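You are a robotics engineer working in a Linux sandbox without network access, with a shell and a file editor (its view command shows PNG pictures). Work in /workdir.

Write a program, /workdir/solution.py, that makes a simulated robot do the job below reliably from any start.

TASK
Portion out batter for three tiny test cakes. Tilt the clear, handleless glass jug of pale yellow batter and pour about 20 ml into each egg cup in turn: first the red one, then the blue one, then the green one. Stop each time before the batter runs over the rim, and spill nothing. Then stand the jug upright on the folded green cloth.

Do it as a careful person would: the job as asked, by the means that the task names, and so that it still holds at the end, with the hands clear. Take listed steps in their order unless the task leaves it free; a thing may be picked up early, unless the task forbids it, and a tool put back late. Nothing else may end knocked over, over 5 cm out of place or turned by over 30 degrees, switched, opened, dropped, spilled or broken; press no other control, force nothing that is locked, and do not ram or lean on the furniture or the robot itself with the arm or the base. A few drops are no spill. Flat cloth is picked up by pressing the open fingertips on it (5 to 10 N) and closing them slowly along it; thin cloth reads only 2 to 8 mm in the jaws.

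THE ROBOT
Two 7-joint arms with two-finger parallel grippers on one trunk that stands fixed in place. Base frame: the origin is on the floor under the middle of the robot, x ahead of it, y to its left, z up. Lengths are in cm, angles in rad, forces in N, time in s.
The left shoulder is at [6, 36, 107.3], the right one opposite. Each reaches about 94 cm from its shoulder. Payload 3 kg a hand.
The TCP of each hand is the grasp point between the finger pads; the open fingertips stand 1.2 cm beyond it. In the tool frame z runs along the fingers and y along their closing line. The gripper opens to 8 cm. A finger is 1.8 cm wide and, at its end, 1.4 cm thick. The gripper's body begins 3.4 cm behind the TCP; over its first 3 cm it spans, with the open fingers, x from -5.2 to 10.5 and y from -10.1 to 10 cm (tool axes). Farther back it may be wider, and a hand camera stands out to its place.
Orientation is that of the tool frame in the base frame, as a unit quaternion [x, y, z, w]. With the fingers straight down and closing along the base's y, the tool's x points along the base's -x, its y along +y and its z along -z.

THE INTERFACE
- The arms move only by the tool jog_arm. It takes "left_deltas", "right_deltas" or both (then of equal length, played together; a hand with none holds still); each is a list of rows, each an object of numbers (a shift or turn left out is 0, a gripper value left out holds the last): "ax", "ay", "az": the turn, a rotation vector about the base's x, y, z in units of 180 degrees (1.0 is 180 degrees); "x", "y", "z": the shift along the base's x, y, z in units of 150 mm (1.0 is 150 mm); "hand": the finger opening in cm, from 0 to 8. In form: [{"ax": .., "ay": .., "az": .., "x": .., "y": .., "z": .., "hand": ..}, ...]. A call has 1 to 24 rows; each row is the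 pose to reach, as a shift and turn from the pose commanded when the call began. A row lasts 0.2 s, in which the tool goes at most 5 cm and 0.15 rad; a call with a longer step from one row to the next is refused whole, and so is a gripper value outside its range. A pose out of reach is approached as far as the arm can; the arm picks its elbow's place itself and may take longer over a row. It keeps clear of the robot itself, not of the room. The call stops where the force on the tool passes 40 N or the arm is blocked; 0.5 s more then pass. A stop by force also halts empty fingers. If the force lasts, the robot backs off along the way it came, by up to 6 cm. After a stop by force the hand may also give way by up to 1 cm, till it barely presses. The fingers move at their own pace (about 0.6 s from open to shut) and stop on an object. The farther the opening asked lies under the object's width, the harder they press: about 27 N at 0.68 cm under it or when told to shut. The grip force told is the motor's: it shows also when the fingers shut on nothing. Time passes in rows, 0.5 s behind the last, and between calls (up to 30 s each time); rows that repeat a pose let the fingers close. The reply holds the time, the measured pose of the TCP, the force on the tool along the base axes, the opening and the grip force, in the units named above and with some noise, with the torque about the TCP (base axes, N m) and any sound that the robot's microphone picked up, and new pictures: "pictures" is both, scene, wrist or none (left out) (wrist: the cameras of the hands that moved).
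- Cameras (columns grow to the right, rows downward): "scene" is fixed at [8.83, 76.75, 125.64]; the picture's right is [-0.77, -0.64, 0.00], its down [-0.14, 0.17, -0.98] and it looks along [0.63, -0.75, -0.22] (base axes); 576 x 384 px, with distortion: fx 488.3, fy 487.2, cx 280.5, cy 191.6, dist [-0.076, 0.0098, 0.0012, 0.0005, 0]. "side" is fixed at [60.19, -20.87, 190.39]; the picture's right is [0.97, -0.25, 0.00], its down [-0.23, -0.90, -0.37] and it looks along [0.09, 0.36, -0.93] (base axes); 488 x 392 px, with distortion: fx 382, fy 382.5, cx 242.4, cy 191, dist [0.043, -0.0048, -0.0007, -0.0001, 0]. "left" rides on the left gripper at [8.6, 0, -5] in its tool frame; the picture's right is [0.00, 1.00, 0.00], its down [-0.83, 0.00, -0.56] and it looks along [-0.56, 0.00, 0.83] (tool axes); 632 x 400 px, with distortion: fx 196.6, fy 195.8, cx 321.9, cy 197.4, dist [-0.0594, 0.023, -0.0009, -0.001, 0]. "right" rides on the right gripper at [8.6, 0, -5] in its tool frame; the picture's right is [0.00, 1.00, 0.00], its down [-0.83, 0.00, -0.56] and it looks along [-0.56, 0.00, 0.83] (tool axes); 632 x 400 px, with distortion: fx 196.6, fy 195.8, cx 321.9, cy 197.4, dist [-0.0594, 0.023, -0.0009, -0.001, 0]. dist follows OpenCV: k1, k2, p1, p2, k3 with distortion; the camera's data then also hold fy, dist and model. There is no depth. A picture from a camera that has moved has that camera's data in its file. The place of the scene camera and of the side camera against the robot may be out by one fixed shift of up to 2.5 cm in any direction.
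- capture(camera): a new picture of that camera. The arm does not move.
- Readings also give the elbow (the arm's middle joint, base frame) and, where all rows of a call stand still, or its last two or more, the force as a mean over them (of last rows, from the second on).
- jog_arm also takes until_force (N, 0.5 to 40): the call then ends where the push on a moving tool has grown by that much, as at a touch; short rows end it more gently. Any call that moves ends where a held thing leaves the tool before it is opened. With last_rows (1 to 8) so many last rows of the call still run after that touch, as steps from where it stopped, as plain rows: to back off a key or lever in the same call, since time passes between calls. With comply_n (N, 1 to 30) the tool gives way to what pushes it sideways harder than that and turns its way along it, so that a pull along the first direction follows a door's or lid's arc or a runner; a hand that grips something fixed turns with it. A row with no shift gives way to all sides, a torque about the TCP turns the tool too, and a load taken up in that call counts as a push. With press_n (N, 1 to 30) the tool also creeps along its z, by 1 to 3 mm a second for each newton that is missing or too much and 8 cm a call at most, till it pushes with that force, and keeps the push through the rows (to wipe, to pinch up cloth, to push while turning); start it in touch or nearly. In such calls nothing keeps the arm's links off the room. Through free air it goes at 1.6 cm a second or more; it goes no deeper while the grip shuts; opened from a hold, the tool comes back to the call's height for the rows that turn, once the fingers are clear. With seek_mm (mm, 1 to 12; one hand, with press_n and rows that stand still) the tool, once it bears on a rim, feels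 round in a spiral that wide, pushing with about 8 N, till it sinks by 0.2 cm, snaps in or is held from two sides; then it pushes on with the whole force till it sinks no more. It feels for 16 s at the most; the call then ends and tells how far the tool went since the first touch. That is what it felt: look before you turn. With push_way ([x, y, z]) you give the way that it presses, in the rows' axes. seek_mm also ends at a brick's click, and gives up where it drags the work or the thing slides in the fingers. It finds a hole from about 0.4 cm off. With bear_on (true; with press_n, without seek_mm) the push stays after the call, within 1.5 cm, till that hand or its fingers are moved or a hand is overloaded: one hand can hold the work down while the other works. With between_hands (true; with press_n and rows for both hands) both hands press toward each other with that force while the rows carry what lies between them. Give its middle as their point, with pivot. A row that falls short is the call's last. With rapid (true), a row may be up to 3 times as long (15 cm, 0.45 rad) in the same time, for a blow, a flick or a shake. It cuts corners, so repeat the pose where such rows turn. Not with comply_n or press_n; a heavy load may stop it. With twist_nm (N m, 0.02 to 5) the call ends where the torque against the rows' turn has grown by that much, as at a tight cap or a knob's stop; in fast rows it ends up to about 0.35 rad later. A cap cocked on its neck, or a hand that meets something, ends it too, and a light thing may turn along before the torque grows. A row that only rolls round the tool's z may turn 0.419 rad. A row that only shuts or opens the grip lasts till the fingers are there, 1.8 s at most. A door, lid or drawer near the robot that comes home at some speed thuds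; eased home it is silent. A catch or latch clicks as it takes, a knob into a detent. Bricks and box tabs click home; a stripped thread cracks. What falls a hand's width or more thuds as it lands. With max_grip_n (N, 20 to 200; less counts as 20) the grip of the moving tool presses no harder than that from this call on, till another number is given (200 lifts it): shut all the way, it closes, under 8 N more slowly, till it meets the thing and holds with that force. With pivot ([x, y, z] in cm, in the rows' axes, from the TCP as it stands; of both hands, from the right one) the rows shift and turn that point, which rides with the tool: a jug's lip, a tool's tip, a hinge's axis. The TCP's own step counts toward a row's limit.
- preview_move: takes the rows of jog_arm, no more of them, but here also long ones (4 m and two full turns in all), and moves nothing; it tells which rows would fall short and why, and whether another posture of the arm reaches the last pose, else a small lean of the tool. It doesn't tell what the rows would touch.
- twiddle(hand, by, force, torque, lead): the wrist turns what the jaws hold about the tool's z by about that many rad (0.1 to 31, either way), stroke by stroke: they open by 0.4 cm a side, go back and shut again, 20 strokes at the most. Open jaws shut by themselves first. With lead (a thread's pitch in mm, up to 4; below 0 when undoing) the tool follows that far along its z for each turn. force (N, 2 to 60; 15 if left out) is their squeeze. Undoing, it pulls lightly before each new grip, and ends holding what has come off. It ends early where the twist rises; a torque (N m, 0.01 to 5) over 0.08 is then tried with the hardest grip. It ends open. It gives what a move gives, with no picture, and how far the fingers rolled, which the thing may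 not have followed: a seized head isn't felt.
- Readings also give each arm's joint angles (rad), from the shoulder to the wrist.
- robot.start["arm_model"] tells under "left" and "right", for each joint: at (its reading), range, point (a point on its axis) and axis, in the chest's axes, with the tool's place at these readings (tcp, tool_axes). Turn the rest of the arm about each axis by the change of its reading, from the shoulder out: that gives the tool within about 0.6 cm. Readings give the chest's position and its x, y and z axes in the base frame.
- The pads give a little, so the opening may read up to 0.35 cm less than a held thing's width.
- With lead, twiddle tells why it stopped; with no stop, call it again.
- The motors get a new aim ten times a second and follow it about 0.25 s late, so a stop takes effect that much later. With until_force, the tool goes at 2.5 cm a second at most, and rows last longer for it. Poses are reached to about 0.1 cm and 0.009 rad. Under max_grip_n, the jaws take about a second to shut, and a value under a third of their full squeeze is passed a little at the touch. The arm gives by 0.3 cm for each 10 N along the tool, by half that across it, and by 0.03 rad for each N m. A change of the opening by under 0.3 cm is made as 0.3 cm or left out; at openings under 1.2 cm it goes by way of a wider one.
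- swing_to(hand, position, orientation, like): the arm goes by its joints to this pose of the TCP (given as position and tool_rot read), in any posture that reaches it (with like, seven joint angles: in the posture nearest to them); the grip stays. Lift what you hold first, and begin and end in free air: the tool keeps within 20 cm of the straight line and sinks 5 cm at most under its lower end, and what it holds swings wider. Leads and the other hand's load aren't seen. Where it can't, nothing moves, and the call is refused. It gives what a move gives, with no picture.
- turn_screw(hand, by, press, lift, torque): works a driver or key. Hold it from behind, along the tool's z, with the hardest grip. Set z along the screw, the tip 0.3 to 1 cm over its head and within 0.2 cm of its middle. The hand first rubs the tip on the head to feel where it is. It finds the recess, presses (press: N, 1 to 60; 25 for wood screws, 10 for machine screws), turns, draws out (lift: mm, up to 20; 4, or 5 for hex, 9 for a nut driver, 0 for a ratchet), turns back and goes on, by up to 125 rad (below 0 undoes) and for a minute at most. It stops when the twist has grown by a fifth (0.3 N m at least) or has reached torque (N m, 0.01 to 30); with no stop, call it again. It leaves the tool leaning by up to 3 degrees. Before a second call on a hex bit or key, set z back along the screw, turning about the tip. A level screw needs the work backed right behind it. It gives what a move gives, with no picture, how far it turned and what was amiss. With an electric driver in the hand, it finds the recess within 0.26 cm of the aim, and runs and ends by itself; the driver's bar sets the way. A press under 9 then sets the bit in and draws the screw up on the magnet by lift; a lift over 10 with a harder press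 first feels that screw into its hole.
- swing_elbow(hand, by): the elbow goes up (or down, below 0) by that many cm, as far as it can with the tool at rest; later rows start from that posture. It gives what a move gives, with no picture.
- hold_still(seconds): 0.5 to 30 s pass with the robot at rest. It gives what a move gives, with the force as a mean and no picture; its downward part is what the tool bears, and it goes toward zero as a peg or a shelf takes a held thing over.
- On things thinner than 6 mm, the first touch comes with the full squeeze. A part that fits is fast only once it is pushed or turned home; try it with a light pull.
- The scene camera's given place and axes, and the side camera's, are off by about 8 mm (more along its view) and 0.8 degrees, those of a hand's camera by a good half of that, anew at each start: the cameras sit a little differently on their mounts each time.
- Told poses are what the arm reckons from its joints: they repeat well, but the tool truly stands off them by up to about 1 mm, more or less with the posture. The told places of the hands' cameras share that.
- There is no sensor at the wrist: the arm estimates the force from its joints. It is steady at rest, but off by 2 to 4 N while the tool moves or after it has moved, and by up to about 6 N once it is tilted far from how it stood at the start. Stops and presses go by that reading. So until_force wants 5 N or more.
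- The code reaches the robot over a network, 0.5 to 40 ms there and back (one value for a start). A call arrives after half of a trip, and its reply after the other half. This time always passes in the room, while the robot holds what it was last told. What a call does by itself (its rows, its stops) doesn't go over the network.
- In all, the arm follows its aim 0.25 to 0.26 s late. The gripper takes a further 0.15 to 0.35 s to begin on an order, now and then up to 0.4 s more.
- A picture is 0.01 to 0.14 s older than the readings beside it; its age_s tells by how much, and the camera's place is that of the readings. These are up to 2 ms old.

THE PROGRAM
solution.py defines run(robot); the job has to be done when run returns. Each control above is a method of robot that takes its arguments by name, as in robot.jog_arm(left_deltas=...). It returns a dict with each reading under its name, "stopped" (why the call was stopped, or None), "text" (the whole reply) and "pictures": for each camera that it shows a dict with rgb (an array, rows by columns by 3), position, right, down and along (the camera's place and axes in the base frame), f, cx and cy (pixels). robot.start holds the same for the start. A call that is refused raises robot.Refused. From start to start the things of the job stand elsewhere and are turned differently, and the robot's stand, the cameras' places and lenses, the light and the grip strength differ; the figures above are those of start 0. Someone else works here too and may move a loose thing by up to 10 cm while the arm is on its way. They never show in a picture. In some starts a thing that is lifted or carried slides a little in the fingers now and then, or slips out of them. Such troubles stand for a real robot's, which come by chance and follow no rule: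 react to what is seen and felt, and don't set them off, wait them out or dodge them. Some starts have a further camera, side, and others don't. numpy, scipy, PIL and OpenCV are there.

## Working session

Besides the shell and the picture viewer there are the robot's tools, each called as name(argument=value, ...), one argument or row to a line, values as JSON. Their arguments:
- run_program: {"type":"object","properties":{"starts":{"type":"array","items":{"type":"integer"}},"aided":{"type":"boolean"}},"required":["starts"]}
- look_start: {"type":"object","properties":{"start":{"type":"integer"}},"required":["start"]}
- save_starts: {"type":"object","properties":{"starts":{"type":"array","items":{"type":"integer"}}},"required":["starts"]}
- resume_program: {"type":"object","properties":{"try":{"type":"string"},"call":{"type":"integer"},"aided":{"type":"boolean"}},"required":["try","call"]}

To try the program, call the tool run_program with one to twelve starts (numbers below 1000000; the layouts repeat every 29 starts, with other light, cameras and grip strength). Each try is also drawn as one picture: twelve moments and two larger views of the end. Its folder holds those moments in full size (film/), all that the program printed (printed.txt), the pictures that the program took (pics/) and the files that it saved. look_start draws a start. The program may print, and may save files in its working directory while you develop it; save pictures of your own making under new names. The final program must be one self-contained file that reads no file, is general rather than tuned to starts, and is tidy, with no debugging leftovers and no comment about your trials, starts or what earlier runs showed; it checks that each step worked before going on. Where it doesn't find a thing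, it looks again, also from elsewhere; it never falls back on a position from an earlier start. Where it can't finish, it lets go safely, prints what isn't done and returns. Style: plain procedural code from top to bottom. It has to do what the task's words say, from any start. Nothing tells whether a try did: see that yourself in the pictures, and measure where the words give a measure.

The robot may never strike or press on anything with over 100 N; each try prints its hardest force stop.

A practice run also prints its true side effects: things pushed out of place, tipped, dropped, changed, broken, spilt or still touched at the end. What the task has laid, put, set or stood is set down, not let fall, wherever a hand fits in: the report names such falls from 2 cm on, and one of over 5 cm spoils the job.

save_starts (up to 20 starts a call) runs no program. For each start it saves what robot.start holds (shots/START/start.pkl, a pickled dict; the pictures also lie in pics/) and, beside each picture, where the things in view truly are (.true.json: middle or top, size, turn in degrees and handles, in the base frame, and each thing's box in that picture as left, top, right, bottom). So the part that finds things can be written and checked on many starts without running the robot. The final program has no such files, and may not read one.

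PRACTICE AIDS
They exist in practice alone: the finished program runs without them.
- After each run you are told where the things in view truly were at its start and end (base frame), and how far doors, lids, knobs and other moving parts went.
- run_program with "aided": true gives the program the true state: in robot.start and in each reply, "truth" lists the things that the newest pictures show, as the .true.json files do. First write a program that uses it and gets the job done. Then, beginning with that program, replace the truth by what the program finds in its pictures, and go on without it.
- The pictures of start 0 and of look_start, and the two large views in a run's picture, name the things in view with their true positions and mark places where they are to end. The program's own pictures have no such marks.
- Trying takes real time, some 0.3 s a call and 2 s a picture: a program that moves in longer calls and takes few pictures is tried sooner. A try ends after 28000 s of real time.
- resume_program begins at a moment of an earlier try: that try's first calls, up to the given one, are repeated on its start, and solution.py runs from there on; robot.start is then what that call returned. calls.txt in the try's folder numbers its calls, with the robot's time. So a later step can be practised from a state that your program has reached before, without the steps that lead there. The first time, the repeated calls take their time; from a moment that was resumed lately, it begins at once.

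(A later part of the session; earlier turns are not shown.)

run_program(
  starts=[0,3,5,11,15,24],
  aided=true,
)

```text
start 0: the program ran to its end; ended at 248 s after 261 calls; force stops 0; side effects: none; picture: runs/016_start0/film.png
truly, at the start (base frame, cm): jug of waffle batter middle [72.5, 17.4, 97.0], turned -79.0 degrees; egg cup middle [68.1, -2.8, 93.1], turned 109.0 degrees; egg cup middle [83.4, -10.3, 93.1], turned -121.0 degrees; egg cup middle [64.7, -21.2, 93.1], turned -42.0 degrees; folded cleaning cloth middle [79.2, 38.9, 91.8], turned 153.0 degrees; hob power key middle [64.4, -48.0, 91.6], slid to -0.0 (shut 0.0, open 0.2); hob minus key middle [64.4, -52.0, 91.6], slid to -0.0 (shut 0.0, open 0.2)
truly, at the end (base frame, cm): jug of waffle batter middle [79.0, 38.3, 98.6], turned -77.0 degrees; egg cup middle [68.1, -2.8, 93.1], turned 109.0 degrees; egg cup middle [83.4, -10.3, 93.1], turned -121.0 degrees; egg cup middle [64.7, -21.2, 93.1], turned -42.0 degrees; folded cleaning cloth middle [79.2, 38.9, 91.8], turned 153.0 degrees; hob power key middle [64.4, -48.0, 91.6], slid to -0.0 (shut 0.0, open 0.2); hob minus key middle [64.4, -52.0, 91.6], slid to -0.0 (shut 0.0, open 0.2); hob plus key middle [64.4, -56.0, 91.6], slid to -0.0 (shut 0.0, open 0.2); air fryer timer dial middle [83.3, 64.5, 112.9], turned to 0.0 degrees (shut 0.0, open 270.0)
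truly, parts that move: hob power key slides from 0 (shut) to 2 (open) mm: -0 at the start, -0 to -0 on the way, -0 at the end; hob minus key slides from 0 (shut) to 2 (open) mm: -0 at the start, -0 to -0 on the way, -0 at the end; air fryer timer dial turns from 0 (shut) to 270 (open) degrees: 0 at the start, 0 to 0 on the way, 0 at the end; hob plus key slides from 0 (shut) to 2 (open) mm: -0 at the start, -0 to -0 on the way, -0 at the end; hob one zone key slides from 0 (shut) to 2 (open) mm: -0 at the start, -0 to -0 on the way, -0 at the end; hob two zone key slides from 0 (shut) to 2 (open) mm: -0 at the start, -0 to -0 on the way, -0 at the end; hob three zone key slides from 0 (shut) to 2 (open) mm: -0 at the start, -0 to -0 on the way, -0 at the end; top tableware drawer slides from 0 (shut) to 450 (open) mm: 0 at the start, 0 to 0 on the way, 0 at the end
The red cup holds about 18 ml.
JUG red cup 17.5 jug 20.3 w 7.5 7.5 pours 1
The blue cup holds about 18 ml.
JUG blue cup 17.7 jug 19.0 w 7.5 7.5 pours 1
The green cup holds about 19 ml.
JUG green cup 18.5 jug 18.2 w 7.5 7.5 pours 1
The jug stands on the cloth.

start 3: the program ran to its end; ended at 279 s after 324 calls; force stops 0; side effects: none; picture: runs/016_start3/film.png
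truly, at the start (base frame, cm): jug of waffle batter middle [71.8, 6.9, 97.0], turned -38.0 degrees; egg cup middle [68.8, -3.8, 93.1], turned -143.0 degrees; egg cup middle [82.1, -12.0, 93.1], turned -129.0 degrees; egg cup middle [62.8, -27.0, 93.1], turned -131.0 degrees; folded cleaning cloth middle [72.1, 26.3, 91.8], turned 134.0 degrees; hob power key middle [64.4, -48.0, 91.6], slid to -0.0 (shut 0.0, open 0.2); hob minus key middle [64.4, -52.0, 91.6], slid to -0.0 (shut 0.0, open 0.2); hob plus key middle [64.4, -56.0, 91.6], slid to -0.0 (shut 0.0, open 0.2)
truly, at the end (base frame, cm): jug of waffle batter middle [72.2, 26.7, 98.6], turned -59.0 degrees; egg cup middle [68.8, -3.8, 93.1], turned -143.0 degrees; egg cup middle [82.1, -12.0, 93.1], turned -129.0 degrees; egg cup middle [62.8, -27.0, 93.1], turned -131.0 degrees; folded cleaning cloth middle [72.1, 26.3, 91.8], turned 134.0 degrees; hob power key middle [64.4, -48.0, 91.6], slid to -0.0 (shut 0.0, open 0.2); hob minus key middle [64.4, -52.0, 91.6], slid to -0.0 (shut 0.0, open 0.2); hob plus key middle [64.4, -56.0, 91.6], slid to -0.0 (shut 0.0, open 0.2); air fryer timer dial middle [83.3, 64.5, 112.9], turned to 0.0 degrees (shut 0.0, open 270.0)
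truly, parts that move: hob power key slides from 0 (shut) to 2 (open) mm: -0 at the start, -0 to -0 on the way, -0 at the end; hob minus key slides from 0 (shut) to 2 (open) mm: -0 at the start, -0 to -0 on the way, -0 at the end; hob plus key slides from 0 (shut) to 2 (open) mm: -0 at the start, -0 to -0 on the way, -0 at the end; air fryer timer dial turns from 0 (shut) to 270 (open) degrees: 0 at the start, 0 to 0 on the way, 0 at the end; hob one zone key slides from 0 (shut) to 2 (open) mm: -0 at the start, -0 to -0 on the way, -0 at the end; hob two zone key slides from 0 (shut) to 2 (open) mm: -0 at the start, -0 to -0 on the way, -0 at the end; hob three zone key slides from 0 (shut) to 2 (open) mm: -0 at the start, -0 to -0 on the way, -0 at the end; top tableware drawer slides from 0 (shut) to 450 (open) mm: 0 at the start, 0 to 0 on the way, 0 at the end
The red cup holds about 18 ml.
JUG red cup 17.8 jug 16.5 w 7.73 7.73 pours 1
The blue cup holds about 18 ml.
JUG blue cup 17.7 jug 23.0 w 7.73 7.62 pours 1
The green cup holds about 17 ml.
JUG green cup 17.4 jug 22.4 w 7.62 7.52 pours 1
The jug stands on the cloth.

start 5: the program ran to its end; ended at 123 s after 122 calls; force stops 0; side effects: none; picture: runs/016_start5/film.png
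truly, at the start (base frame, cm): jug of waffle batter middle [69.3, 2.0, 97.0], turned 23.0 degrees; egg cup middle [65.4, -9.9, 93.1], turned 1.0 degrees; egg cup middle [83.2, -14.0, 93.1], turned -121.0 degrees; egg cup middle [70.0, -21.4, 93.1], turned 158.0 degrees; folded cleaning cloth middle [74.2, 24.6, 91.8], turned 38.0 degrees; hob power key middle [64.4, -48.0, 91.6], slid to -0.0 (shut 0.0, open 0.2); hob minus key middle [64.4, -52.0, 91.6], slid to -0.0 (shut 0.0, open 0.2); hob plus key middle [64.4, -56.0, 91.6], slid to -0.0 (shut 0.0, open 0.2); pepper jar middle [95.5, 36.5, 96.5], turned -70.0 degrees; kitchen roll middle [103.0, 20.0, 102.5], turned -90.0 degrees
truly, at the end (base frame, cm): jug of waffle batter middle [85.2, 5.6, 97.0], turned -16.0 degrees; egg cup middle [65.4, -9.9, 93.1], turned 1.0 degrees; egg cup middle [89.9, -16.6, 93.1], turned -124.0 degrees; egg cup middle [70.0, -21.4, 93.1], turned 158.0 degrees; folded cleaning cloth middle [74.2, 24.6, 91.8], turned 38.0 degrees; hob power key middle [64.4, -48.0, 91.6], slid to -0.0 (shut 0.0, open 0.2); hob minus key middle [64.4, -52.0, 91.6], slid to -0.0 (shut 0.0, open 0.2); hob plus key middle [64.4, -56.0, 91.6], slid to -0.0 (shut 0.0, open 0.2); air fryer timer dial middle [83.3, 64.5, 112.9], turned to 0.0 degrees (shut 0.0, open 270.0)
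truly, parts that move: hob power key slides from 0 (shut) to 2 (open) mm: -0 at the start, -0 to -0 on the way, -0 at the end; hob minus key slides from 0 (shut) to 2 (open) mm: -0 at the start, -0 to -0 on the way, -0 at the end; hob plus key slides from 0 (shut) to 2 (open) mm: -0 at the start, -0 to -0 on the way, -0 at the end; air fryer timer dial turns from 0 (shut) to 270 (open) degrees: 0 at the start, 0 to 0 on the way, 0 at the end; hob one zone key slides from 0 (shut) to 2 (open) mm: -0 at the start, -0 to -0 on the way, -0 at the end; hob two zone key slides from 0 (shut) to 2 (open) mm: -0 at the start, -0 to -0 on the way, -0 at the end; hob three zone key slides from 0 (shut) to 2 (open) mm: -0 at the start, -0 to -0 on the way, -0 at the end; top tableware drawer slides from 0 (shut) to 450 (open) mm: 0 at the start, 0 to 0 on the way, 0 at the end
The red cup holds about 18 ml.
JUG red cup 17.5 jug 18.7 w 7.8 7.8 pours 1
  T[105] egg1 [ 86.  -15.1  93.1] -120.0 0 t 86.7 MOVED from [ 83.2 -14.   93.1] hands before/after [[67, 16], [13, 15]]
  T[107] egg1 [ 89.6 -16.5  93.1] -125.0 0 t 86.7 MOVED from [ 86.5 -15.3  93.1] hands before/after [[70, 16], [15, 16]]
Stopped, because the blue cup is out of reach. Not done: filling the blue cup, filling the green cup, standing the jug on the cloth.

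start 11: the program ran to its end; ended at 284 s after 315 calls; force stops 0; side effects: none; picture: runs/016_start11/film.png
truly, at the start (base frame, cm): jug of waffle batter middle [59.9, 13.0, 97.0], turned -177.0 degrees; egg cup middle [58.8, -12.8, 93.1], turned -14.0 degrees; egg cup middle [75.8, -19.1, 93.1], turned -17.0 degrees; egg cup middle [62.0, -24.2, 93.1], turned 144.0 degrees; folded cleaning cloth middle [76.4, 27.0, 91.8], turned 89.0 degrees; hob power key middle [59.4, -48.0, 91.6], slid to -0.0 (shut 0.0, open 0.2); hob minus key middle [59.4, -52.0, 91.6], slid to -0.0 (shut 0.0, open 0.2); pepper jar middle [90.5, 36.5, 96.5], turned -70.0 degrees; hob plus key middle [59.4, -56.0, 91.6], slid to -0.0 (shut 0.0, open 0.2); kitchen roll middle [98.0, 20.0, 102.5], turned -90.0 degrees
truly, at the end (base frame, cm): jug of waffle batter middle [76.0, 26.5, 98.6], turned -138.0 degrees; egg cup middle [58.8, -12.8, 93.1], turned -14.0 degrees; egg cup middle [75.8, -19.1, 93.1], turned -17.0 degrees; egg cup middle [62.0, -24.2, 93.1], turned 144.0 degrees; folded cleaning cloth middle [76.4, 27.0, 91.8], turned 89.0 degrees; hob power key middle [59.4, -48.0, 91.6], slid to -0.0 (shut 0.0, open 0.2); hob minus key middle [59.4, -52.0, 91.6], slid to -0.0 (shut 0.0, open 0.2); hob plus key middle [59.4, -56.0, 91.6], slid to -0.0 (shut 0.0, open 0.2); air fryer timer dial middle [78.3, 64.5, 112.9], turned to 0.0 degrees (shut 0.0, open 270.0); air fryer temperature dial middle [78.3, 73.5, 112.9], turned to 0.0 degrees (shut 0.0, open 270.0); pepper jar middle [90.5, 36.5, 96.5], turned -70.0 degrees; paprika jar middle [90.0, 47.5, 96.5], turned -70.0 degrees; marjoram jar middle [91.5, 42.0, 96.5], turned -70.0 degrees
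truly, parts that move: hob power key slides from 0 (shut) to 2 (open) mm: -0 at the start, -0 to -0 on the way, -0 at the end; hob minus key slides from 0 (shut) to 2 (open) mm: -0 at the start, -0 to -0 on the way, -0 at the end; hob plus key slides from 0 (shut) to 2 (open) mm: -0 at the start, -0 to -0 on the way, -0 at the end; air fryer timer dial turns from 0 (shut) to 270 (open) degrees: 0 at the start, 0 to 0 on the way, 0 at the end; air fryer temperature dial turns from 0 (shut) to 270 (open) degrees: 0 at the start, 0 to 0 on the way, 0 at the end; hob one zone key slides from 0 (shut) to 2 (open) mm: -0 at the start, -0 to -0 on the way, -0 at the end; hob two zone key slides from 0 (shut) to 2 (open) mm: -0 at the start, -0 to -0 on the way, -0 at the end; hob three zone key slides from 0 (shut) to 2 (open) mm: -0 at the start, -0 to -0 on the way, -0 at the end
The red cup holds about 18 ml.
JUG red cup 17.9 jug 19.1 w 7.55 7.48 pours 1
The blue cup holds about 18 ml.
JUG blue cup 17.7 jug 18.1 w 7.48 7.48 pours 1
The green cup holds about 19 ml.
JUG green cup 18.9 jug 19.0 w 7.48 7.48 pours 1
The jug stands on the cloth.

start 15: the program ran to its end; ended at 236 s after 270 calls; force stops 0; side effects: none; picture: runs/016_start15/film.png
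truly, at the start (base frame, cm): jug of waffle batter middle [68.3, 6.3, 97.0], turned -144.0 degrees; egg cup middle [64.2, -5.5, 93.1], turned 141.0 degrees; egg cup middle [75.9, -21.0, 93.1], turned 29.0 degrees; egg cup middle [71.7, -29.8, 93.1], turned -66.0 degrees; folded cleaning cloth middle [74.6, 26.3, 91.8], turned 149.0 degrees; hob power key middle [64.4, -53.0, 91.6], slid to -0.0 (shut 0.0, open 0.2); hob minus key middle [64.4, -57.0, 91.6], slid to -0.0 (shut 0.0, open 0.2); hob plus key middle [64.4, -61.0, 91.6], slid to -0.0 (shut 0.0, open 0.2); hob one zone key middle [64.4, -67.0, 91.6], slid to -0.0 (shut 0.0, open 0.2)
truly, at the end (base frame, cm): jug of waffle batter middle [74.3, 26.8, 98.6], turned -164.0 degrees; egg cup middle [64.2, -5.5, 93.1], turned 141.0 degrees; egg cup middle [75.9, -21.0, 93.1], turned 28.0 degrees; egg cup middle [71.7, -29.8, 93.1], turned -66.0 degrees; folded cleaning cloth middle [74.6, 26.3, 91.8], turned 149.0 degrees; hob power key middle [64.4, -53.0, 91.6], slid to -0.0 (shut 0.0, open 0.2); hob minus key middle [64.4, -57.0, 91.6], slid to -0.0 (shut 0.0, open 0.2); air fryer timer dial middle [83.3, 59.5, 112.9], turned to 0.0 degrees (shut 0.0, open 270.0); hob plus key middle [64.4, -61.0, 91.6], slid to -0.0 (shut 0.0, open 0.2); air fryer temperature dial middle [83.3, 68.5, 112.9], turned to 0.0 degrees (shut 0.0, open 270.0)
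truly, parts that move: hob power key slides from 0 (shut) to 2 (open) mm: -0 at the start, -0 to -0 on the way, -0 at the end; hob minus key slides from 0 (shut) to 2 (open) mm: -0 at the start, -0 to -0 on the way, -0 at the end; hob plus key slides from 0 (shut) to 2 (open) mm: -0 at the start, -0 to -0 on the way, -0 at the end; hob one zone key slides from 0 (shut) to 2 (open) mm: -0 at the start, -0 to -0 on the way, -0 at the end; air fryer timer dial turns from 0 (shut) to 270 (open) degrees: 0 at the start, 0 to 0 on the way, 0 at the end; air fryer temperature dial turns from 0 (shut) to 270 (open) degrees: 0 at the start, 0 to 0 on the way, 0 at the end; hob two zone key slides from 0 (shut) to 2 (open) mm: -0 at the start, -0 to -0 on the way, -0 at the end; top tableware drawer slides from 0 (shut) to 450 (open) mm: 0 at the start, 0 to 0 on the way, 0 at the end
The red cup holds about 18 ml.
JUG red cup 17.7 jug 21.0 w 7.7 7.7 pours 1
The blue cup holds about 18 ml.
JUG blue cup 17.8 jug 20.0 w 7.7 7.7 pours 1
The green cup holds about 17 ml.
JUG green cup 17.1 jug 15.1 w 7.68 7.68 pours 1
The jug stands on the cloth.

start 24: the program ran to its end; ended at 255 s after 289 calls; force stops 0; side effects: none; picture: runs/016_start24/film.png
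truly, at the start (base frame, cm): jug of waffle batter middle [66.0, 6.0, 97.0], turned 162.0 degrees; egg cup middle [63.7, -8.8, 93.1], turned -118.0 degrees; egg cup middle [76.8, -13.8, 93.1], turned 103.0 degrees; egg cup middle [61.8, -19.3, 93.1], turned -15.0 degrees; folded cleaning cloth middle [69.6, 39.5, 91.8], turned 100.0 degrees
truly, at the end (base frame, cm): jug of waffle batter middle [69.1, 38.4, 98.6], turned 138.0 degrees; egg cup middle [63.7, -8.8, 93.1], turned -118.0 degrees; egg cup middle [76.8, -13.8, 93.1], turned 103.0 degrees; egg cup middle [61.8, -19.3, 93.1], turned -15.0 degrees; folded cleaning cloth middle [69.6, 39.5, 91.8], turned 100.0 degrees; hob power key middle [59.4, -48.0, 91.6], slid to -0.0 (shut 0.0, open 0.2); hob minus key middle [59.4, -52.0, 91.6], slid to -0.0 (shut 0.0, open 0.2); hob plus key middle [59.4, -56.0, 91.6], slid to -0.0 (shut 0.0, open 0.2); air fryer timer dial middle [78.3, 64.5, 112.9], turned to 0.0 degrees (shut 0.0, open 270.0); air fryer temperature dial middle [78.3, 73.5, 112.9], turned to 0.0 degrees (shut 0.0, open 270.0); pepper jar middle [90.5, 36.5, 96.5], turned -70.0 degrees; paprika jar middle [90.0, 47.5, 96.5], turned -70.0 degrees; marjoram jar middle [91.5, 42.0, 96.5], turned -70.0 degrees
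truly, parts that move: air fryer timer dial turns from 0 (shut) to 270 (open) degrees: 0 at the start, 0 to 0 on the way, 0 at the end; air fryer temperature dial turns from 0 (shut) to 270 (open) degrees: 0 at the start, 0 to 0 on the way, 0 at the end; hob power key slides from 0 (shut) to 2 (open) mm: -0 at the start, -0 to -0 on the way, -0 at the end; hob minus key slides from 0 (shut) to 2 (open) mm: -0 at the start, -0 to -0 on the way, -0 at the end; hob plus key slides from 0 (shut) to 2 (open) mm: -0 at the start, -0 to -0 on the way, -0 at the end; hob one zone key slides from 0 (shut) to 2 (open) mm: -0 at the start, -0 to -0 on the way, -0 at the end; hob two zone key slides from 0 (shut) to 2 (open) mm: -0 at the start, -0 to -0 on the way, -0 at the end; hob three zone key slides from 0 (shut) to 2 (open) mm: -0 at the start, -0 to -0 on the way, -0 at the end
The red cup holds about 19 ml.
JUG red cup 18.9 jug 20.7 w 7.8 7.8 pours 1
The blue cup holds about 18 ml.
JUG blue cup 18.0 jug 20.0 w 7.8 7.8 pours 1
The green cup holds about 18 ml.
JUG green cup 18.2 jug 17.1 w 7.8 7.8 pours 1
The jug stands on the cloth.
```

```bash
cd /workdir && cat build.sh && cat src/a_head.py src/b_arm.py src/c_plan.py
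```

```text
#!/bin/bash
cd /workdir; cat src/[a-f]_*.py > solution.py
[ -n "$1" ] && cat src/z_dev.py >> solution.py
[ "$1" = dry ] && cat src/z_dry.py >> solution.py
python3 -c "import ast;ast.parse(open('solution.py').read())"; wc -l solution.py
"""Pour 20 ml of batter into each of three egg cups and stand the jug on the cloth.

The right hand takes the jug from the side and tips it forward over each cup, while
the left hand's camera watches the level rise. Where the right arm cannot get at the
jug or the cloth, the left arm carries the jug for that stretch.
Lengths are in cm, angles in degrees, volumes in ml.
"""
import cv2
import numpy as np
from scipy.optimize import least_squares
from scipy.spatial.transform import Rotation

TOP = 91.0                                  # height of the worktop
UP = np.array([0.0, 0.0, 1.0])
RIGHT_SHOULDER = np.array([6.0, -36.0])
HANDS = ("left", "right")
CUPS = ("red", "blue", "green")
PORTION = 17.8                              # as near to 20 as stays under the rim
SHORT = 16.3                                # a cup with less than this is topped up

CUP_HEIGHT, CUP_RADIUS = 4.3, 2.27
CUP_FOOT, CUP_RIM = (0.1, 1.85), (4.2, 2.3)  # height and radius of its outline's two rings
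CUP_LEVELS = (0.0, 2.55, 3.1, 3.45, 3.8, 4.0, CUP_HEIGHT)
CUP_INSIDE = (1.45, 1.36, 1.56, 1.69, 1.81, 1.91, 2.05)     # radius at those levels
CUP_HOLDS = (0.0, 3.6, 7.0, 9.7, 12.7, 15.0, 19.7)          # volume up to them
JUG_HEIGHT, JUG_RADIUS = 12.0, 4.05
JUG_INSIDE, JUG_TAPER = 3.35, 0.045         # inner radius at the foot; widening per cm
CLOTH_HEIGHT, CLOTH_SIDE, CLOTH_RADIUS = 1.7, 13.5, 8.5

GRIP_HEIGHT = 5.9                           # the tapered jug fits the jaws only low down
GRIP_PITCH = 12.0                           # lifts the hand's body over the cups
GRIP_DEPTH = 0.95                           # the jug's axis beyond the TCP when it meets the palm
STAND_OFF = 5.8                             # from here back the fingers clear the jug
CARRY_TILT = 28.0                           # well short of the tilt at which batter runs
LIP_PAST = 0.7                              # the stream clings and falls this far behind the lip
OVER_CUPS, OVER_JUG = 10.0, 13.5            # lifts that take the jug or a hand over things
POURER = ("right", 1)                       # the hand and bend that reach every cup
NUDGE = 0.45                                # the palm pushes the jug this far to seat it
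AFTER_FLOW = 0.6                            # what still drips once the jug is tipped back
OFF_COURSE = np.array([0.6, 0.6, 0.6, 2.5, 2.5])
CAMERA = np.array([8.62, 0.0, -5.14])         # hand camera in the tool frame
CAMERA_AXES = np.array([[0, 1, 0], [-0.8267, 0, -0.5626], [-0.5626, 0, 0.8267]])
FINGER_EDGES = (((6.71, -3.25), (6.71, -2.3)), ((6.71, -2.3), (5.62, -0.68)),   # tool y and z
                ((5.47, -0.65), (5.44, 0.9)), ((5.44, 0.9), (4.95, 0.9)),
                ((4.95, 0.9), (4.97, -0.65)))


class GiveUp(Exception):
    """The job cannot be carried on."""


class Setback(GiveUp):
    """A step went wrong but may be tried again."""


# ---------------------------------------------------------------- arm geometry
# A pose is x, y, z of the TCP, the fingers' heading and their pitch below level.

def way(heading):
    """Level unit vector."""
    return np.array([np.cos(np.radians(heading)), np.sin(np.radians(heading)), 0.0])


def bearing(vector):
    return np.degrees(np.arctan2(vector[1], vector[0]))


def apart(place, other):
    return np.linalg.norm(place[:2] - other[:2])


def turn(rotvec):
    return cv2.Rodrigues(np.asarray(rotvec, float))[0]


def turn_between(start, end):
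    return Rotation.from_matrix(end @ start.T).as_rotvec()


def tool_axes(heading, pitch):
    """Tool orientation with the camera on top and the fingers pitched down from level."""
    ahead, sin, cos = way(heading), np.sin(np.radians(pitch)), np.cos(np.radians(pitch))
    x, z = ahead * sin + UP * cos, ahead * cos - UP * sin
    return np.column_stack([x, np.cross(z, x), z])


def arm_model(start, hand):
    told = start["arm_model"][hand]
    chest, axes = np.array(start["chest position"]), np.array(start["chest axes"])
    spins = np.array(told["axis"]) @ axes
    return {"hand": hand, "side": 1 if hand == "right" else -1,
            "at": np.array(told["at"]), "range": np.array(told["range"]).T,
            "points": np.array(told["point"]) @ axes + chest,
            "spins": spins / np.linalg.norm(spins, axis=1, keepdims=True),
            "tcp": np.array(told["tcp"]) @ axes + chest,
            "axes": (np.array(told["tool_axes"]) @ axes).T}


def forward(arm, joints):
    """TCP, tool axes, and each joint's point and axis."""
    rot, shift, points, spins = np.eye(3), np.zeros(3), [], []
    for point, spin, angle in zip(arm["points"], arm["spins"], joints - arm["at"]):
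        points.append(rot @ point + shift)
        spins.append(rot @ spin)
        step = turn(spins[-1] * angle)
        rot, shift = step @ rot, step @ (shift - points[-1]) + points[-1]
    return rot @ arm["tcp"] + shift, rot @ arm["axes"], np.array(points), np.array(spins)


def outward(arm, place):
    """Heading from the shoulder to a place."""
    return bearing(place - arm["points"][0])


def posture(arm, pose, bend):
    """Joint angles for a pose, or None. bend is +1 with the wrist on the arm's outer side
    and -1 with it on the inner side; a hand that holds the jug cannot change between them."""
    place, axes = pose[:3], tool_axes(*pose[3:])
    roll = np.interp(pose[4], [0, 70], [2.1, 0.8])
    joints = np.array([np.radians(outward(arm, place)) * arm["side"], 0.5, 0.0, 1.7,
                       bend * roll, 0.9, bend * (2.7 - roll)])
    low, high = arm["range"] + [[0.1], [-0.1]]
    low[[3, 5]] = 0.65, 0.4                 # a straight elbow or wrist lets the arm wander
    for _ in range(30):
        tcp, tool, points, spins = forward(arm, joints)
        error = np.r_[(place - tcp) / 30, turn_between(tool, axes)]
        if np.abs(error).max() < 2e-3:
            return joints if abs(joints[2]) < 0.6 else None
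        jacobian = np.vstack([np.cross(spins, tcp - points).T / 30, spins.T])
        jacobian[:, 2] *= 0.6
        step = jacobian.T @ np.linalg.solve(jacobian @ jacobian.T + 0.002 * np.eye(6), error)
        step[2] *= 0.6
        joints = np.clip(joints + step * min(1, 0.5 / np.abs(step).max()), low, high)
    return None


HAND_BALLS = np.array(
    [[0, y, z, radius] for y in (-7.8, -4.5, 4.5, 7.8) for z, radius in ((-5.2, 1.9), (-8.2, 2.55))]
    + [[0, y, z, 1.1] for y in (-4.7, -5.6, 4.7, 5.6) for z in (0.2, -2.3)]
    + [[-3.2, y, z, 2.0] for y in (-1.5, 1.5) for z in (-5.5, -7.5)]
    + [[0, 0, z, 4.6] for z in (-13, -17.5, -22)] + [[8.6, 0, -5.5, 2.3], [0, 6.5, -13, 3.0]])


def arm_balls(arm, joints):
    """Hand, wrist and forearm as rows of x, y, z, radius."""
    tcp, tool, points, spins = forward(arm, joints)
    wrist, elbow = points[4], points[3]
    back = spins[4] * np.sign(spins[4] @ (elbow - wrist))
    links = [[*(wrist + back * along + spins[5] * aside), radius] for along, aside, radius in
             ((0, 0, 5.2), (0, 7.5, 4.5), (7, 8, 3.5), (14, 6, 4), (22, 1, 6), (30, 0, 6))]
    return np.vstack([np.c_[tcp + HAND_BALLS[:, :3] @ tool.T, HAND_BALLS[:, 3]],
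                      links, [*elbow, 7]])


def jug_balls(pose):
    """The held jug as rows of x, y, z, radius."""
    angles = np.radians(np.arange(0, 360, 30))
    local = [[x - GRIP_HEIGHT, radius * np.sin(a), GRIP_DEPTH + radius * np.cos(a)]
             for x, radius in ((0.6, 3.2), (2.5, 3.3), (4.5, 3.4), (7, 3.5), (11.4, 3.6))
             for a in angles]
    axes = tool_axes(pose[3], pose[4] - GRIP_PITCH)
    return np.c_[pose[:3] + local @ axes.T, np.full(len(local), 0.6)]


def gap_to_things(balls, things, skip=()):
    """Least distance from the balls to the things on the worktop, taken as upright drums."""
    least = 99.0
    for name, place in things.items():
        if name not in skip:
            radius, height = {"jug": (JUG_RADIUS + 0.2, JUG_HEIGHT),
                              "cloth": (CLOTH_RADIUS, CLOTH_HEIGHT)
                              }.get(name, (CUP_RADIUS, CUP_HEIGHT))
            aside = np.linalg.norm(balls[:, :2] - place[:2], axis=1) - radius
            above = balls[:, 2] - place[2] - height
            gaps = np.hypot(np.maximum(aside, 0), np.maximum(above, 0)) - balls[:, 3]
            least = min(least, gaps.min())
    return least


def gap_to_room(balls, things):
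    """Least distance to the kitchen's clutter, which may stand anywhere behind the job's
    things or beside them to the left; negative if the wrist would touch the worktop."""
    places = np.array(list(things.values()))
    behind = places[:, 0].max() + 10 - balls[:, 0]
    beside = np.maximum(places[:, 1].max() + 12 - balls[:, 1], places[:, 0].min() + 8 - balls[:, 0])
    if (balls[:, 2] - balls[:, 3]).min() < TOP + 0.5:
        return -1.0
    return (np.minimum(behind, beside) - balls[:, 3]).min()


def gap_between(balls, others):
    distances = np.linalg.norm(balls[:, None, :3] - others[None, :, :3], axis=2)
    return (distances - balls[:, None, 3] - others[None, :, 3]).min()


# ---------------------------------------------------------------- choosing poses

def perch(arm, bend, aside=40.0):
    """A pose high in front of the worktop, aside from the robot's middle."""
    place = np.array([54.0, -aside * arm["side"], TOP + 30])
    return np.r_[place, outward(arm, place) + 42 * arm["side"] * bend, 20.0]


def grip_pose(foot, heading, back=GRIP_DEPTH, rise=0.0):
    """The hand at a jug that stands at foot."""
    return np.r_[foot - way(heading) * back + UP * (GRIP_HEIGHT + rise), heading, GRIP_PITCH]


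def plan_grip(arm, bend, foot, things):
    """Best way to take or leave the jug at foot, as (score, heading), or None."""
    choices = []
    skip = ("jug", "cloth") if foot[2] > TOP + 0.5 else ("jug",)
    for slant in range(26, 80, 5):
        heading = outward(arm, foot) + arm["side"] * bend * slant
        gap = 3.0
        for back in (GRIP_DEPTH - 0.6, 3.0, STAND_OFF):
            joints = posture(arm, grip_pose(foot, heading, back), bend)
            if joints is None or abs(joints[4]) > 2.65:
                break
            balls = arm_balls(arm, joints)
            gap = min(gap, gap_to_things(balls, things, skip),
                      gap_to_room(balls, {**things, "spot": foot}))
            if gap < 0.5:
                break
        else:
            choices.append((gap - 0.02 * abs(slant - 42), heading))
    return max(choices, default=None)


def pour_pose(cup, heading, tilt, rise):
    """The hand with the jug's lip over the cup. The jug's foot sinks from above the cups to
    just above the worktop while it is tipped."""
    foot = np.interp(tilt, [CARRY_TILT, 48], [8.5, 1.0])
    height = max(foot + JUG_HEIGHT * np.cos(np.radians(tilt)), CUP_HEIGHT + 3.0) + rise
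    lip = tool_axes(heading, tilt) @ [JUG_HEIGHT - GRIP_HEIGHT, 0, GRIP_DEPTH + JUG_RADIUS]
    return np.r_[cup + way(heading) * LIP_PAST + UP * height - lip, heading, tilt + GRIP_PITCH]


def watch_choices(arm, cup, things):
    """Poses from which the left camera looks into a cup, as (cost, pose, side, balls): side
    is the camera's bearing from the cup, and the balls cover the arm on its way there."""
    choices = []
    for side in range(60, 151, 15):
        for distance in (13, 16, 19, 22, 26):
            for heading in (side - 180, side - 155):
                camera = cup + way(side) * distance + UP * (CUP_HEIGHT + distance)
                pose = np.r_[camera - tool_axes(heading, 24) @ CAMERA, heading, 24]
                if outward(arm, pose[:3]) - heading < 15:
                    continue
                postures = [posture(arm, pose + [0, 0, rise, 0, 0], 1) for rise in (0, 8)]
                if any(joints is None for joints in postures):
                    continue
                balls = np.vstack([arm_balls(arm, joints) for joints in postures])
                if gap_to_things(balls, things, ("jug",)) > 2.5 and gap_to_room(balls, things) > 0:
                    choices.append((distance + (heading > side - 180), pose, side, balls))
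    return choices


def onset(level):
    """The tilt at which batter starts to run out of the jug."""
    return 90 - 4.85 * level


def plan_pour(arms, name, things, tilt):
    """Heading and extra height of the jug and the watching pose for one cup, or None.
    The batter is expected to start running at tilt."""
    arm, cup = arms["right"], things[name]
    watches = watch_choices(arms["left"], cup, things)
    best = None
    for rise in (0.0, 1.0, 2.0, 3.0, 4.5):
        for slant in range(41, 102, 4):
            heading = outward(arm, cup) + slant
            poses = [pour_pose(cup, heading, angle, rise)
                     for angle in (CARRY_TILT, 42, 48, tilt - 2, tilt + 4.5)]
            jug = np.vstack([jug_balls(pose) for pose in poses])
            gap = gap_to_things(jug, things, ("jug", name))
            postures = [posture(arm, pose, POURER[1]) for pose in poses] if gap > 0.9 else [None]
            if any(joints is None for joints in postures):
                continue
            balls = np.vstack([arm_balls(arm, joints) for joints in postures])
            if gap_to_room(balls, things) < 0 or gap_to_things(balls, things, ("jug",)) < 0.9:
                continue
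            balls = np.vstack([balls, jug[::3]])
            tight = posture(arm, pour_pose(cup, heading, tilt + 9, rise), POURER[1]) is None
            for cost, pose, side, watcher in watches:
                facing = side - heading             # 0 from the front, 90 from the jug's side
                room = gap_between(balls, watcher)
                cost += (0.15 * max(0, facing - 75) + 0.1 * max(0, 50 - facing)
                         + 3 * max(0, 2.5 - gap) + max(0, 6 - room) + 3 * tight)
                if facing < 115 and room > 3.5 and (best is None or cost < best["cost"]):
                    best = {"cost": cost, "heading": heading, "rise": rise, "watch": pose}
        if best:
            return best
    return None


def plan_spot(arms, giver, takers, things):
    """A free place on the worktop where giver can leave the jug and one of takers get it,
    or None. Each of these is a hand and its bend."""
    places = np.array(list(things.values()))
    low, high = places.min(axis=0), places.max(axis=0)
    spots = table_of(np.arange(low[0] + 5, max(high[0], low[0] + 16), 3),
                     np.arange(max(low[1], -22), 28, 3), TOP).reshape(-1, 3)
    best = (0.0, None)
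    for spot in sorted(spots, key=lambda spot: apart(spot, places.mean(axis=0))):
        room = gap_to_things(np.array([[*spot, JUG_RADIUS]]), things, ("jug",)) - 2.5
        given = room > best[0] and plan_grip(arms[giver[0]], giver[1], spot, things)
        if given and given[0] > best[0]:
            taken = [plan_grip(arms[hand], bend, spot, things) or (0,) for hand, bend in takers]
            score = min(room, given[0], max(taken)[0])
            if score > best[0]:
                best = (score, spot)
        if best[0] > 2.2:
            break
    return best[1]
```

```bash
cd /workdir && cat src/d_see.py
```

```text
# ---------------------------------------------------------------- seeing

def project(picture, points):
    """Pixel columns and rows of points; far outside the picture for those out of view."""
    offset = points - picture["position"]
    depth = np.maximum(offset @ picture["along"], 0.01)
    x, y = offset @ picture["right"] / depth, offset @ picture["down"] / depth
    k1, k2, p1, p2, k3 = picture["dist"]
    r2 = np.minimum(x * x + y * y, 5.0)
    scale = 1 + r2 * (k1 + r2 * (k2 + r2 * k3))
    column = picture["cx"] + picture["f"] * (x * scale + 2 * p1 * x * y + p2 * (r2 + 2 * x * x))
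    row = picture["cy"] + picture["fy"] * (y * scale + 2 * p2 * x * y + p1 * (r2 + 2 * y * y))
    return column.astype(np.float32), row.astype(np.float32)


def colours(picture, points):
    """Red, green and blue at a table of points; NaN outside the picture."""
    found = cv2.remap(picture["smooth"], *project(picture, points), cv2.INTER_LINEAR,
                      borderMode=cv2.BORDER_CONSTANT, borderValue=(np.nan,) * 3)
    return np.moveaxis(found, -1, 0)


def table_of(xs, ys, height):
    return np.dstack([*np.meshgrid(xs, ys), np.full((len(ys), len(xs)), height)])


def developed(picture, balance):
    return {**picture, "smooth": cv2.GaussianBlur(np.float32(picture["rgb"] / balance), (0, 0), 0.6)}


def colour_cast(picture):
    """The balance under which the worktop is grey."""
    grid = table_of(np.arange(62, 92), np.arange(-38, 46), TOP)
    worktop = colours(developed(picture, 1.0), grid) + 3
    return np.nanmedian(worktop / worktop.mean(axis=0), axis=(1, 2))


def tint(picture, name, points):
    """How much the picture has a thing's colour at points: 1 on it, 0 on the worktop."""
    red, green, blue = colours(picture, points)
    light = red + green + blue + 40
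    if name == "finger":
        return light / 400
    if name == "surface":
        return (red + green - 1.4 * blue) / 200
    if name.startswith("batter"):
        return ((green if name == "batter in red" else red) - 0.9 * blue) / 90
    if name == "red":
        excess = (red - green - 1.3 * abs(green - blue)) / 0.18
    elif name == "blue":
        excess = (blue - np.maximum(red, 0.8 * green)) / 0.16
    elif name == "jug":
        excess = (np.minimum(red, green) - blue - 0.4 * abs(red - green)) / 0.085
        light = np.minimum(light, 420)      # glare pales the batter
    else:
        excess = (green - np.maximum(red, blue)) / 0.13
    return np.clip(excess / light, -0.4 if name == "jug" else 0, 1)


def fit_curve(picture, name, shape, values, reaches, pull=0.0):
    """Adjusts values until the curves shape(values) lie where the thing's colour ends.
    Returns them, and the share of the curves that lies on a clear edge."""
    values = np.array(values, float)
    for reach in reaches:
        curves = shape(values)
        points = np.vstack(curves)
        along = np.vstack([np.gradient(curve, axis=0) for curve in curves])
        out = np.cross(along, picture["position"] - points)
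        out /= np.linalg.norm(out, axis=1, keepdims=True)
        pixel = np.linalg.norm(points - picture["position"], axis=1) / picture["f"]
        offsets = np.linspace(-1, 1, 41) * np.maximum(reach, 2 * pixel)[:, None]
        probes = points[:, None] + offsets[..., None] * out[:, None]
        gap = (1.5 * pixel[:, None] * out)[:, None]
        drops = np.nan_to_num(tint(picture, name, probes - gap) - tint(picture, name, probes + gap))
        peaks = np.maximum(drops - 0.75 * drops.max(axis=1, keepdims=True), 0) + 1e-9
        peaks *= abs(np.arange(41) - drops.argmax(axis=1)[:, None]) <= 4 * pixel[:, None] / (
            offsets[:, 1:2] - offsets[:, :1])
        edges = points + out * (np.sum(peaks * offsets, axis=1) / peaks.sum(axis=1))[:, None]
        weights = np.clip(drops.max(axis=1) / 0.3, 0, 1)
        before = values

        def misses(trial):
            away = np.sum((np.vstack(shape(trial)) - edges) * out, axis=1) / pixel
            return np.r_[away * weights, 0.3 * (trial - before), pull * trial]

        values = least_squares(misses, values, loss="cauchy", max_nfev=15,
                               f_scale=max(0.6, reach / 4 / pixel.mean())).x
    clear = (abs(misses(values)[:len(points)]) < 1.5 * weights) & (weights > 0.5)
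    return values, clear.mean()


def best_shift(picture, name, points, out, shifts):
    """The shift that best lays points where the thing's colour ends in the directions out."""
    moved = points + shifts[:, None]
    drops = tint(picture, name, moved - out) - tint(picture, name, moved + out)
    return shifts[np.nansum(np.clip(drops, -0.4, 0.4), axis=1).argmax()]


def camera_mount(picture):
    """How a hand camera really sits against its told pose, judged by the white backs of the
    open fingers: a shift and a turn (degrees) in the tool frame, and how well they show."""
    view = {**picture, "position": CAMERA, **dict(zip(("right", "down", "along"), CAMERA_AXES))}
    edges = [np.linspace([0.9, *start], [0.9, *end], 12)[2:-2] for start, end in FINGER_EDGES]
    edges += [edge[::-1] * [1, -1, 1] for edge in edges]
    points = np.vstack(edges)
    out = np.vstack([np.cross(np.gradient(edge, axis=0), [1, 0, 0]) for edge in edges])
    out *= 0.17 / np.linalg.norm(out, axis=1, keepdims=True)
    shifts = np.mgrid[-1.6:1.7:0.2, -1:1.1:0.2, -1.6:1.7:0.2].reshape(3, -1).T
    guess = -best_shift(view, "finger", points, out, shifts)

    def shape(values):
        turned = turn(np.radians(values[3:]))
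        return [(edge - CAMERA - values[:3]) @ turned + CAMERA for edge in edges]

    return fit_curve(view, "finger", shape, [*guess, 0, 0, 0], (0.25, 0.15, 0.1, 0.1, 0.1),
                     pull=[0, 0, 0, 0.6, 0.6, 0.6])


def corrected(picture, mount):
    """The picture with its camera's true pose."""
    tool = np.array([picture["right"], picture["down"], picture["along"]]).T @ CAMERA_AXES
    axes = CAMERA_AXES @ turn(np.radians(mount[3:])).T @ tool.T
    return {**picture, "position": picture["position"] + tool @ mount[:3],
            **dict(zip(("right", "down", "along"), axes))}


def ring(foot, angles, height, radius):
    """Points round an upright axis."""
    x, y = radius * np.cos(np.radians(angles)), radius * np.sin(np.radians(angles))
    return foot + np.stack(np.broadcast_arrays(x, y, height), axis=-1)


def outline(picture, foot, low, high):
    """Silhouette of an upright cone between two (height, radius) rings: its far top edge,
    near bottom edge and two sides."""
    eye = picture["position"] - foot
    radius = low[1] + (high[1] - low[1]) * (eye[2] - low[0]) / (high[0] - low[0])
    side = np.degrees(np.arccos(np.clip(radius / np.hypot(*eye[:2]), 0, 0.98)))
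    near, slope = bearing(eye), np.linspace(low, high, 8)
    return [ring(foot, near + np.linspace(side, 360 - side, 32), *high),
            ring(foot, near + np.linspace(-side, side, 16), *low),
            ring(foot, near + side, *slope.T), ring(foot, near - side, *slope[::-1].T)]


def fit_cup(picture, name, guess, reaches=(1.2, 0.6, 0.3, 0.2)):
    """Foot of a cup near guess, and how well its outline shows."""
    def shape(values):
        swell = np.array([0, 0.25 * np.tanh(values[2])])    # blur widens or narrows what shows
        return outline(picture, np.r_[values[:2], TOP], CUP_FOOT + swell, CUP_RIM + swell)[:2]

    values, share = fit_curve(picture, name, shape, [*guess[:2], 0], reaches, pull=[0, 0, 1.5])
    return np.r_[values[:2], TOP], share


def fit_jug(picture, guess):
    """Foot of the jug near guess, the batter's level in it, and how well its outline shows."""
    def shape(values):
        heights = np.array([0.25, np.clip(values[2], 2, 10)])
        radii = JUG_INSIDE + JUG_TAPER * heights + 0.15 * (1 + np.tanh(values[3]))
        return outline(picture, np.r_[values[:2], guess[2]], *np.c_[heights, radii])

    values, share = fit_curve(picture, "jug", shape, [*guess[:2], 6.5, 0], (2, 1.2, 0.6, 0.3, 0.2),
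                              pull=[0, 0, 0, 1.5])
    return np.r_[values[:2], guess[2]], values[2], share


def fit_surface(picture, pose, level):
    """Where the batter's surface crosses the axis of the held jug, from the TCP in the jug's
    axes (up, right, ahead), and how well the surface's edge shows."""
    tilt = pose[4] - GRIP_PITCH
    axes, angles = tool_axes(pose[3], tilt), np.radians(np.arange(0, 360, 6))
    spokes = np.c_[np.cos(angles) * np.tan(np.radians(tilt)), -np.sin(angles), np.cos(angles)]
    radii = JUG_INSIDE + JUG_TAPER * (level + JUG_INSIDE * spokes[:, :1])
    edge = pose[:3] + (radii * spokes) @ axes.T
    shifts = np.mgrid[-5.5:1.5:0.2, -0.2:0.3:0.2, -0.6:2:0.15].reshape(3, -1).T
    shifts += [level - GRIP_HEIGHT, 0, GRIP_DEPTH]
    guess = best_shift(picture, "surface", edge, 0.13 * spokes @ axes.T, shifts @ axes.T) @ axes
    return fit_curve(picture, "surface", lambda centre: [edge + axes @ centre], guess,
                     (0.25, 0.15, 0.1))


def fit_cloth(green, guess):
    """Middle of the square round the green points near guess, and how well its size agrees."""
    place, sides = guess[:2], (0, 0)
    for reach in (14, 11, 10):
        points = np.float32(green[np.linalg.norm(green - place, axis=1) < reach])
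        if len(points) > 100:
            place, sides, _ = cv2.minAreaRect(points)
    return np.r_[place, TOP], 1 - abs(np.array(sides) - CLOTH_SIDE).max() / 8


def find(picture, name, near=None):
    """Foot of a thing and how well it shows, or None. The picture is laid flat at half the
    thing's height; blobs of its colour and size are then tested against its shape."""
    base = TOP if near is None else near[2]
    height, size = {"jug": (5.0, 3.5), "cloth": (0.9, 5.5)}.get(name, (2.5, 2.0))
    grid = table_of(np.arange(45, 105, 0.5), np.arange(-55, 65, 0.5), base + height)
    mask = np.float32(tint(picture, name, grid) > 0.45)
    blobs = cv2.GaussianBlur(mask, (0, 0), 1.4 * size) - cv2.GaussianBlur(mask, (0, 0), 4 * size)
    if near is not None:
        blobs[np.linalg.norm(grid[..., :2] - near[:2], axis=2) > 14] = 0
    if name in CUPS or name == "jug" and near is None:     # what is out of reach is clutter
        blobs[np.linalg.norm(grid[..., :2] - RIGHT_SHOULDER, axis=2) > 99] = 0
    guesses = [] if near is None else [near]
    while blobs.max() > 0.2 and len(guesses) < 3:
        guesses.append(np.r_[grid.reshape(-1, 3)[blobs.argmax(), :2], base])
        blobs[np.linalg.norm(grid[..., :2] - guesses[-1][:2], axis=2) < 2.5 * size] = 0
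    best = None
    for guess in guesses:
        if name == "cloth":
            solid = cv2.morphologyEx(mask, cv2.MORPH_OPEN, np.ones((3, 3))) > 0
            place, share = fit_cloth(grid[solid][:, :2], guess)
        elif name == "jug":
            place, level, share = fit_jug(picture, guess)
            share *= 2.2 < level < 10
        else:
            place, share = fit_cup(picture, name, guess)
        away = np.linalg.norm(grid[..., :2] - place[:2], axis=2)
        share *= 1 - mask[abs(away - 2.6 * size) < 0.4 * size].mean()
        if share > 0.52 and (best is None or share > best[1]):
            best = place, share
    return best


def rough_level(picture, name, cup):
    """Height to which the batter stands on a cup's far inner wall; 0 while none shows.
    A low percentile round the wall leaves out the stream, splashes and highlights."""
    eye, heights = picture["position"], np.arange(0.6, CUP_HEIGHT, 0.03)
    wall = ring(cup, bearing(cup - eye) + np.linspace(-55, 55, 23)[:, None], heights,
                np.interp(heights, CUP_LEVELS, CUP_INSIDE))
    at_rim = eye + (wall - eye) * (TOP + CUP_HEIGHT - eye[2]) / (wall[..., 2:] - eye[2])
    at_rim = at_rim[..., :2] - cup[:2]
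    hidden = (np.linalg.norm(at_rim, axis=2) > 1.75) & (at_rim @ (eye - cup)[:2] > 0)
    red, green, blue = colours(picture, wall)
    pale, own, least = {"red": (green, red, 0.58), "blue": (red, blue, 0.9),
                        "green": (red, green, 0.84)}[name]
    shown = (~hidden).sum(axis=0) >= 9
    ratio = np.nanpercentile(np.where(hidden, np.nan, pale / (own + 10))[:, shown], 35, axis=0)
    count = np.argmin(np.r_[ratio > least, False])
    return heights[shown][count - 1] if count >= 4 else 0.0


def cup_volume(picture, name, cup):
    """How much batter a cup holds. High up, the level follows from how far the batter
    reaches from the near rim, which does not depend on knowing the cup's place exactly."""
    near = bearing(picture["position"] - cup)

    def shape(values):
        foot, level = np.r_[values[:2], TOP], values[2]
        return [ring(foot, near + np.linspace(115, 245, 30), level,
                     np.interp(level, CUP_LEVELS, CUP_INSIDE)),
                ring(foot, near + np.linspace(-45, 45, 24), CUP_HEIGHT, CUP_INSIDE[-1] - 0.02)]

    level = rough_level(picture, name, cup)
    if level > 2.9:
        values, share = fit_curve(picture, "batter in " + name, shape,
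                                  [*cup[:2], min(level, 4.0)], (0.5, 0.25, 0.15, 0.1))
        level = values[2] if share > 0.6 else level
    return np.interp(level, CUP_LEVELS, CUP_HOLDS)
```

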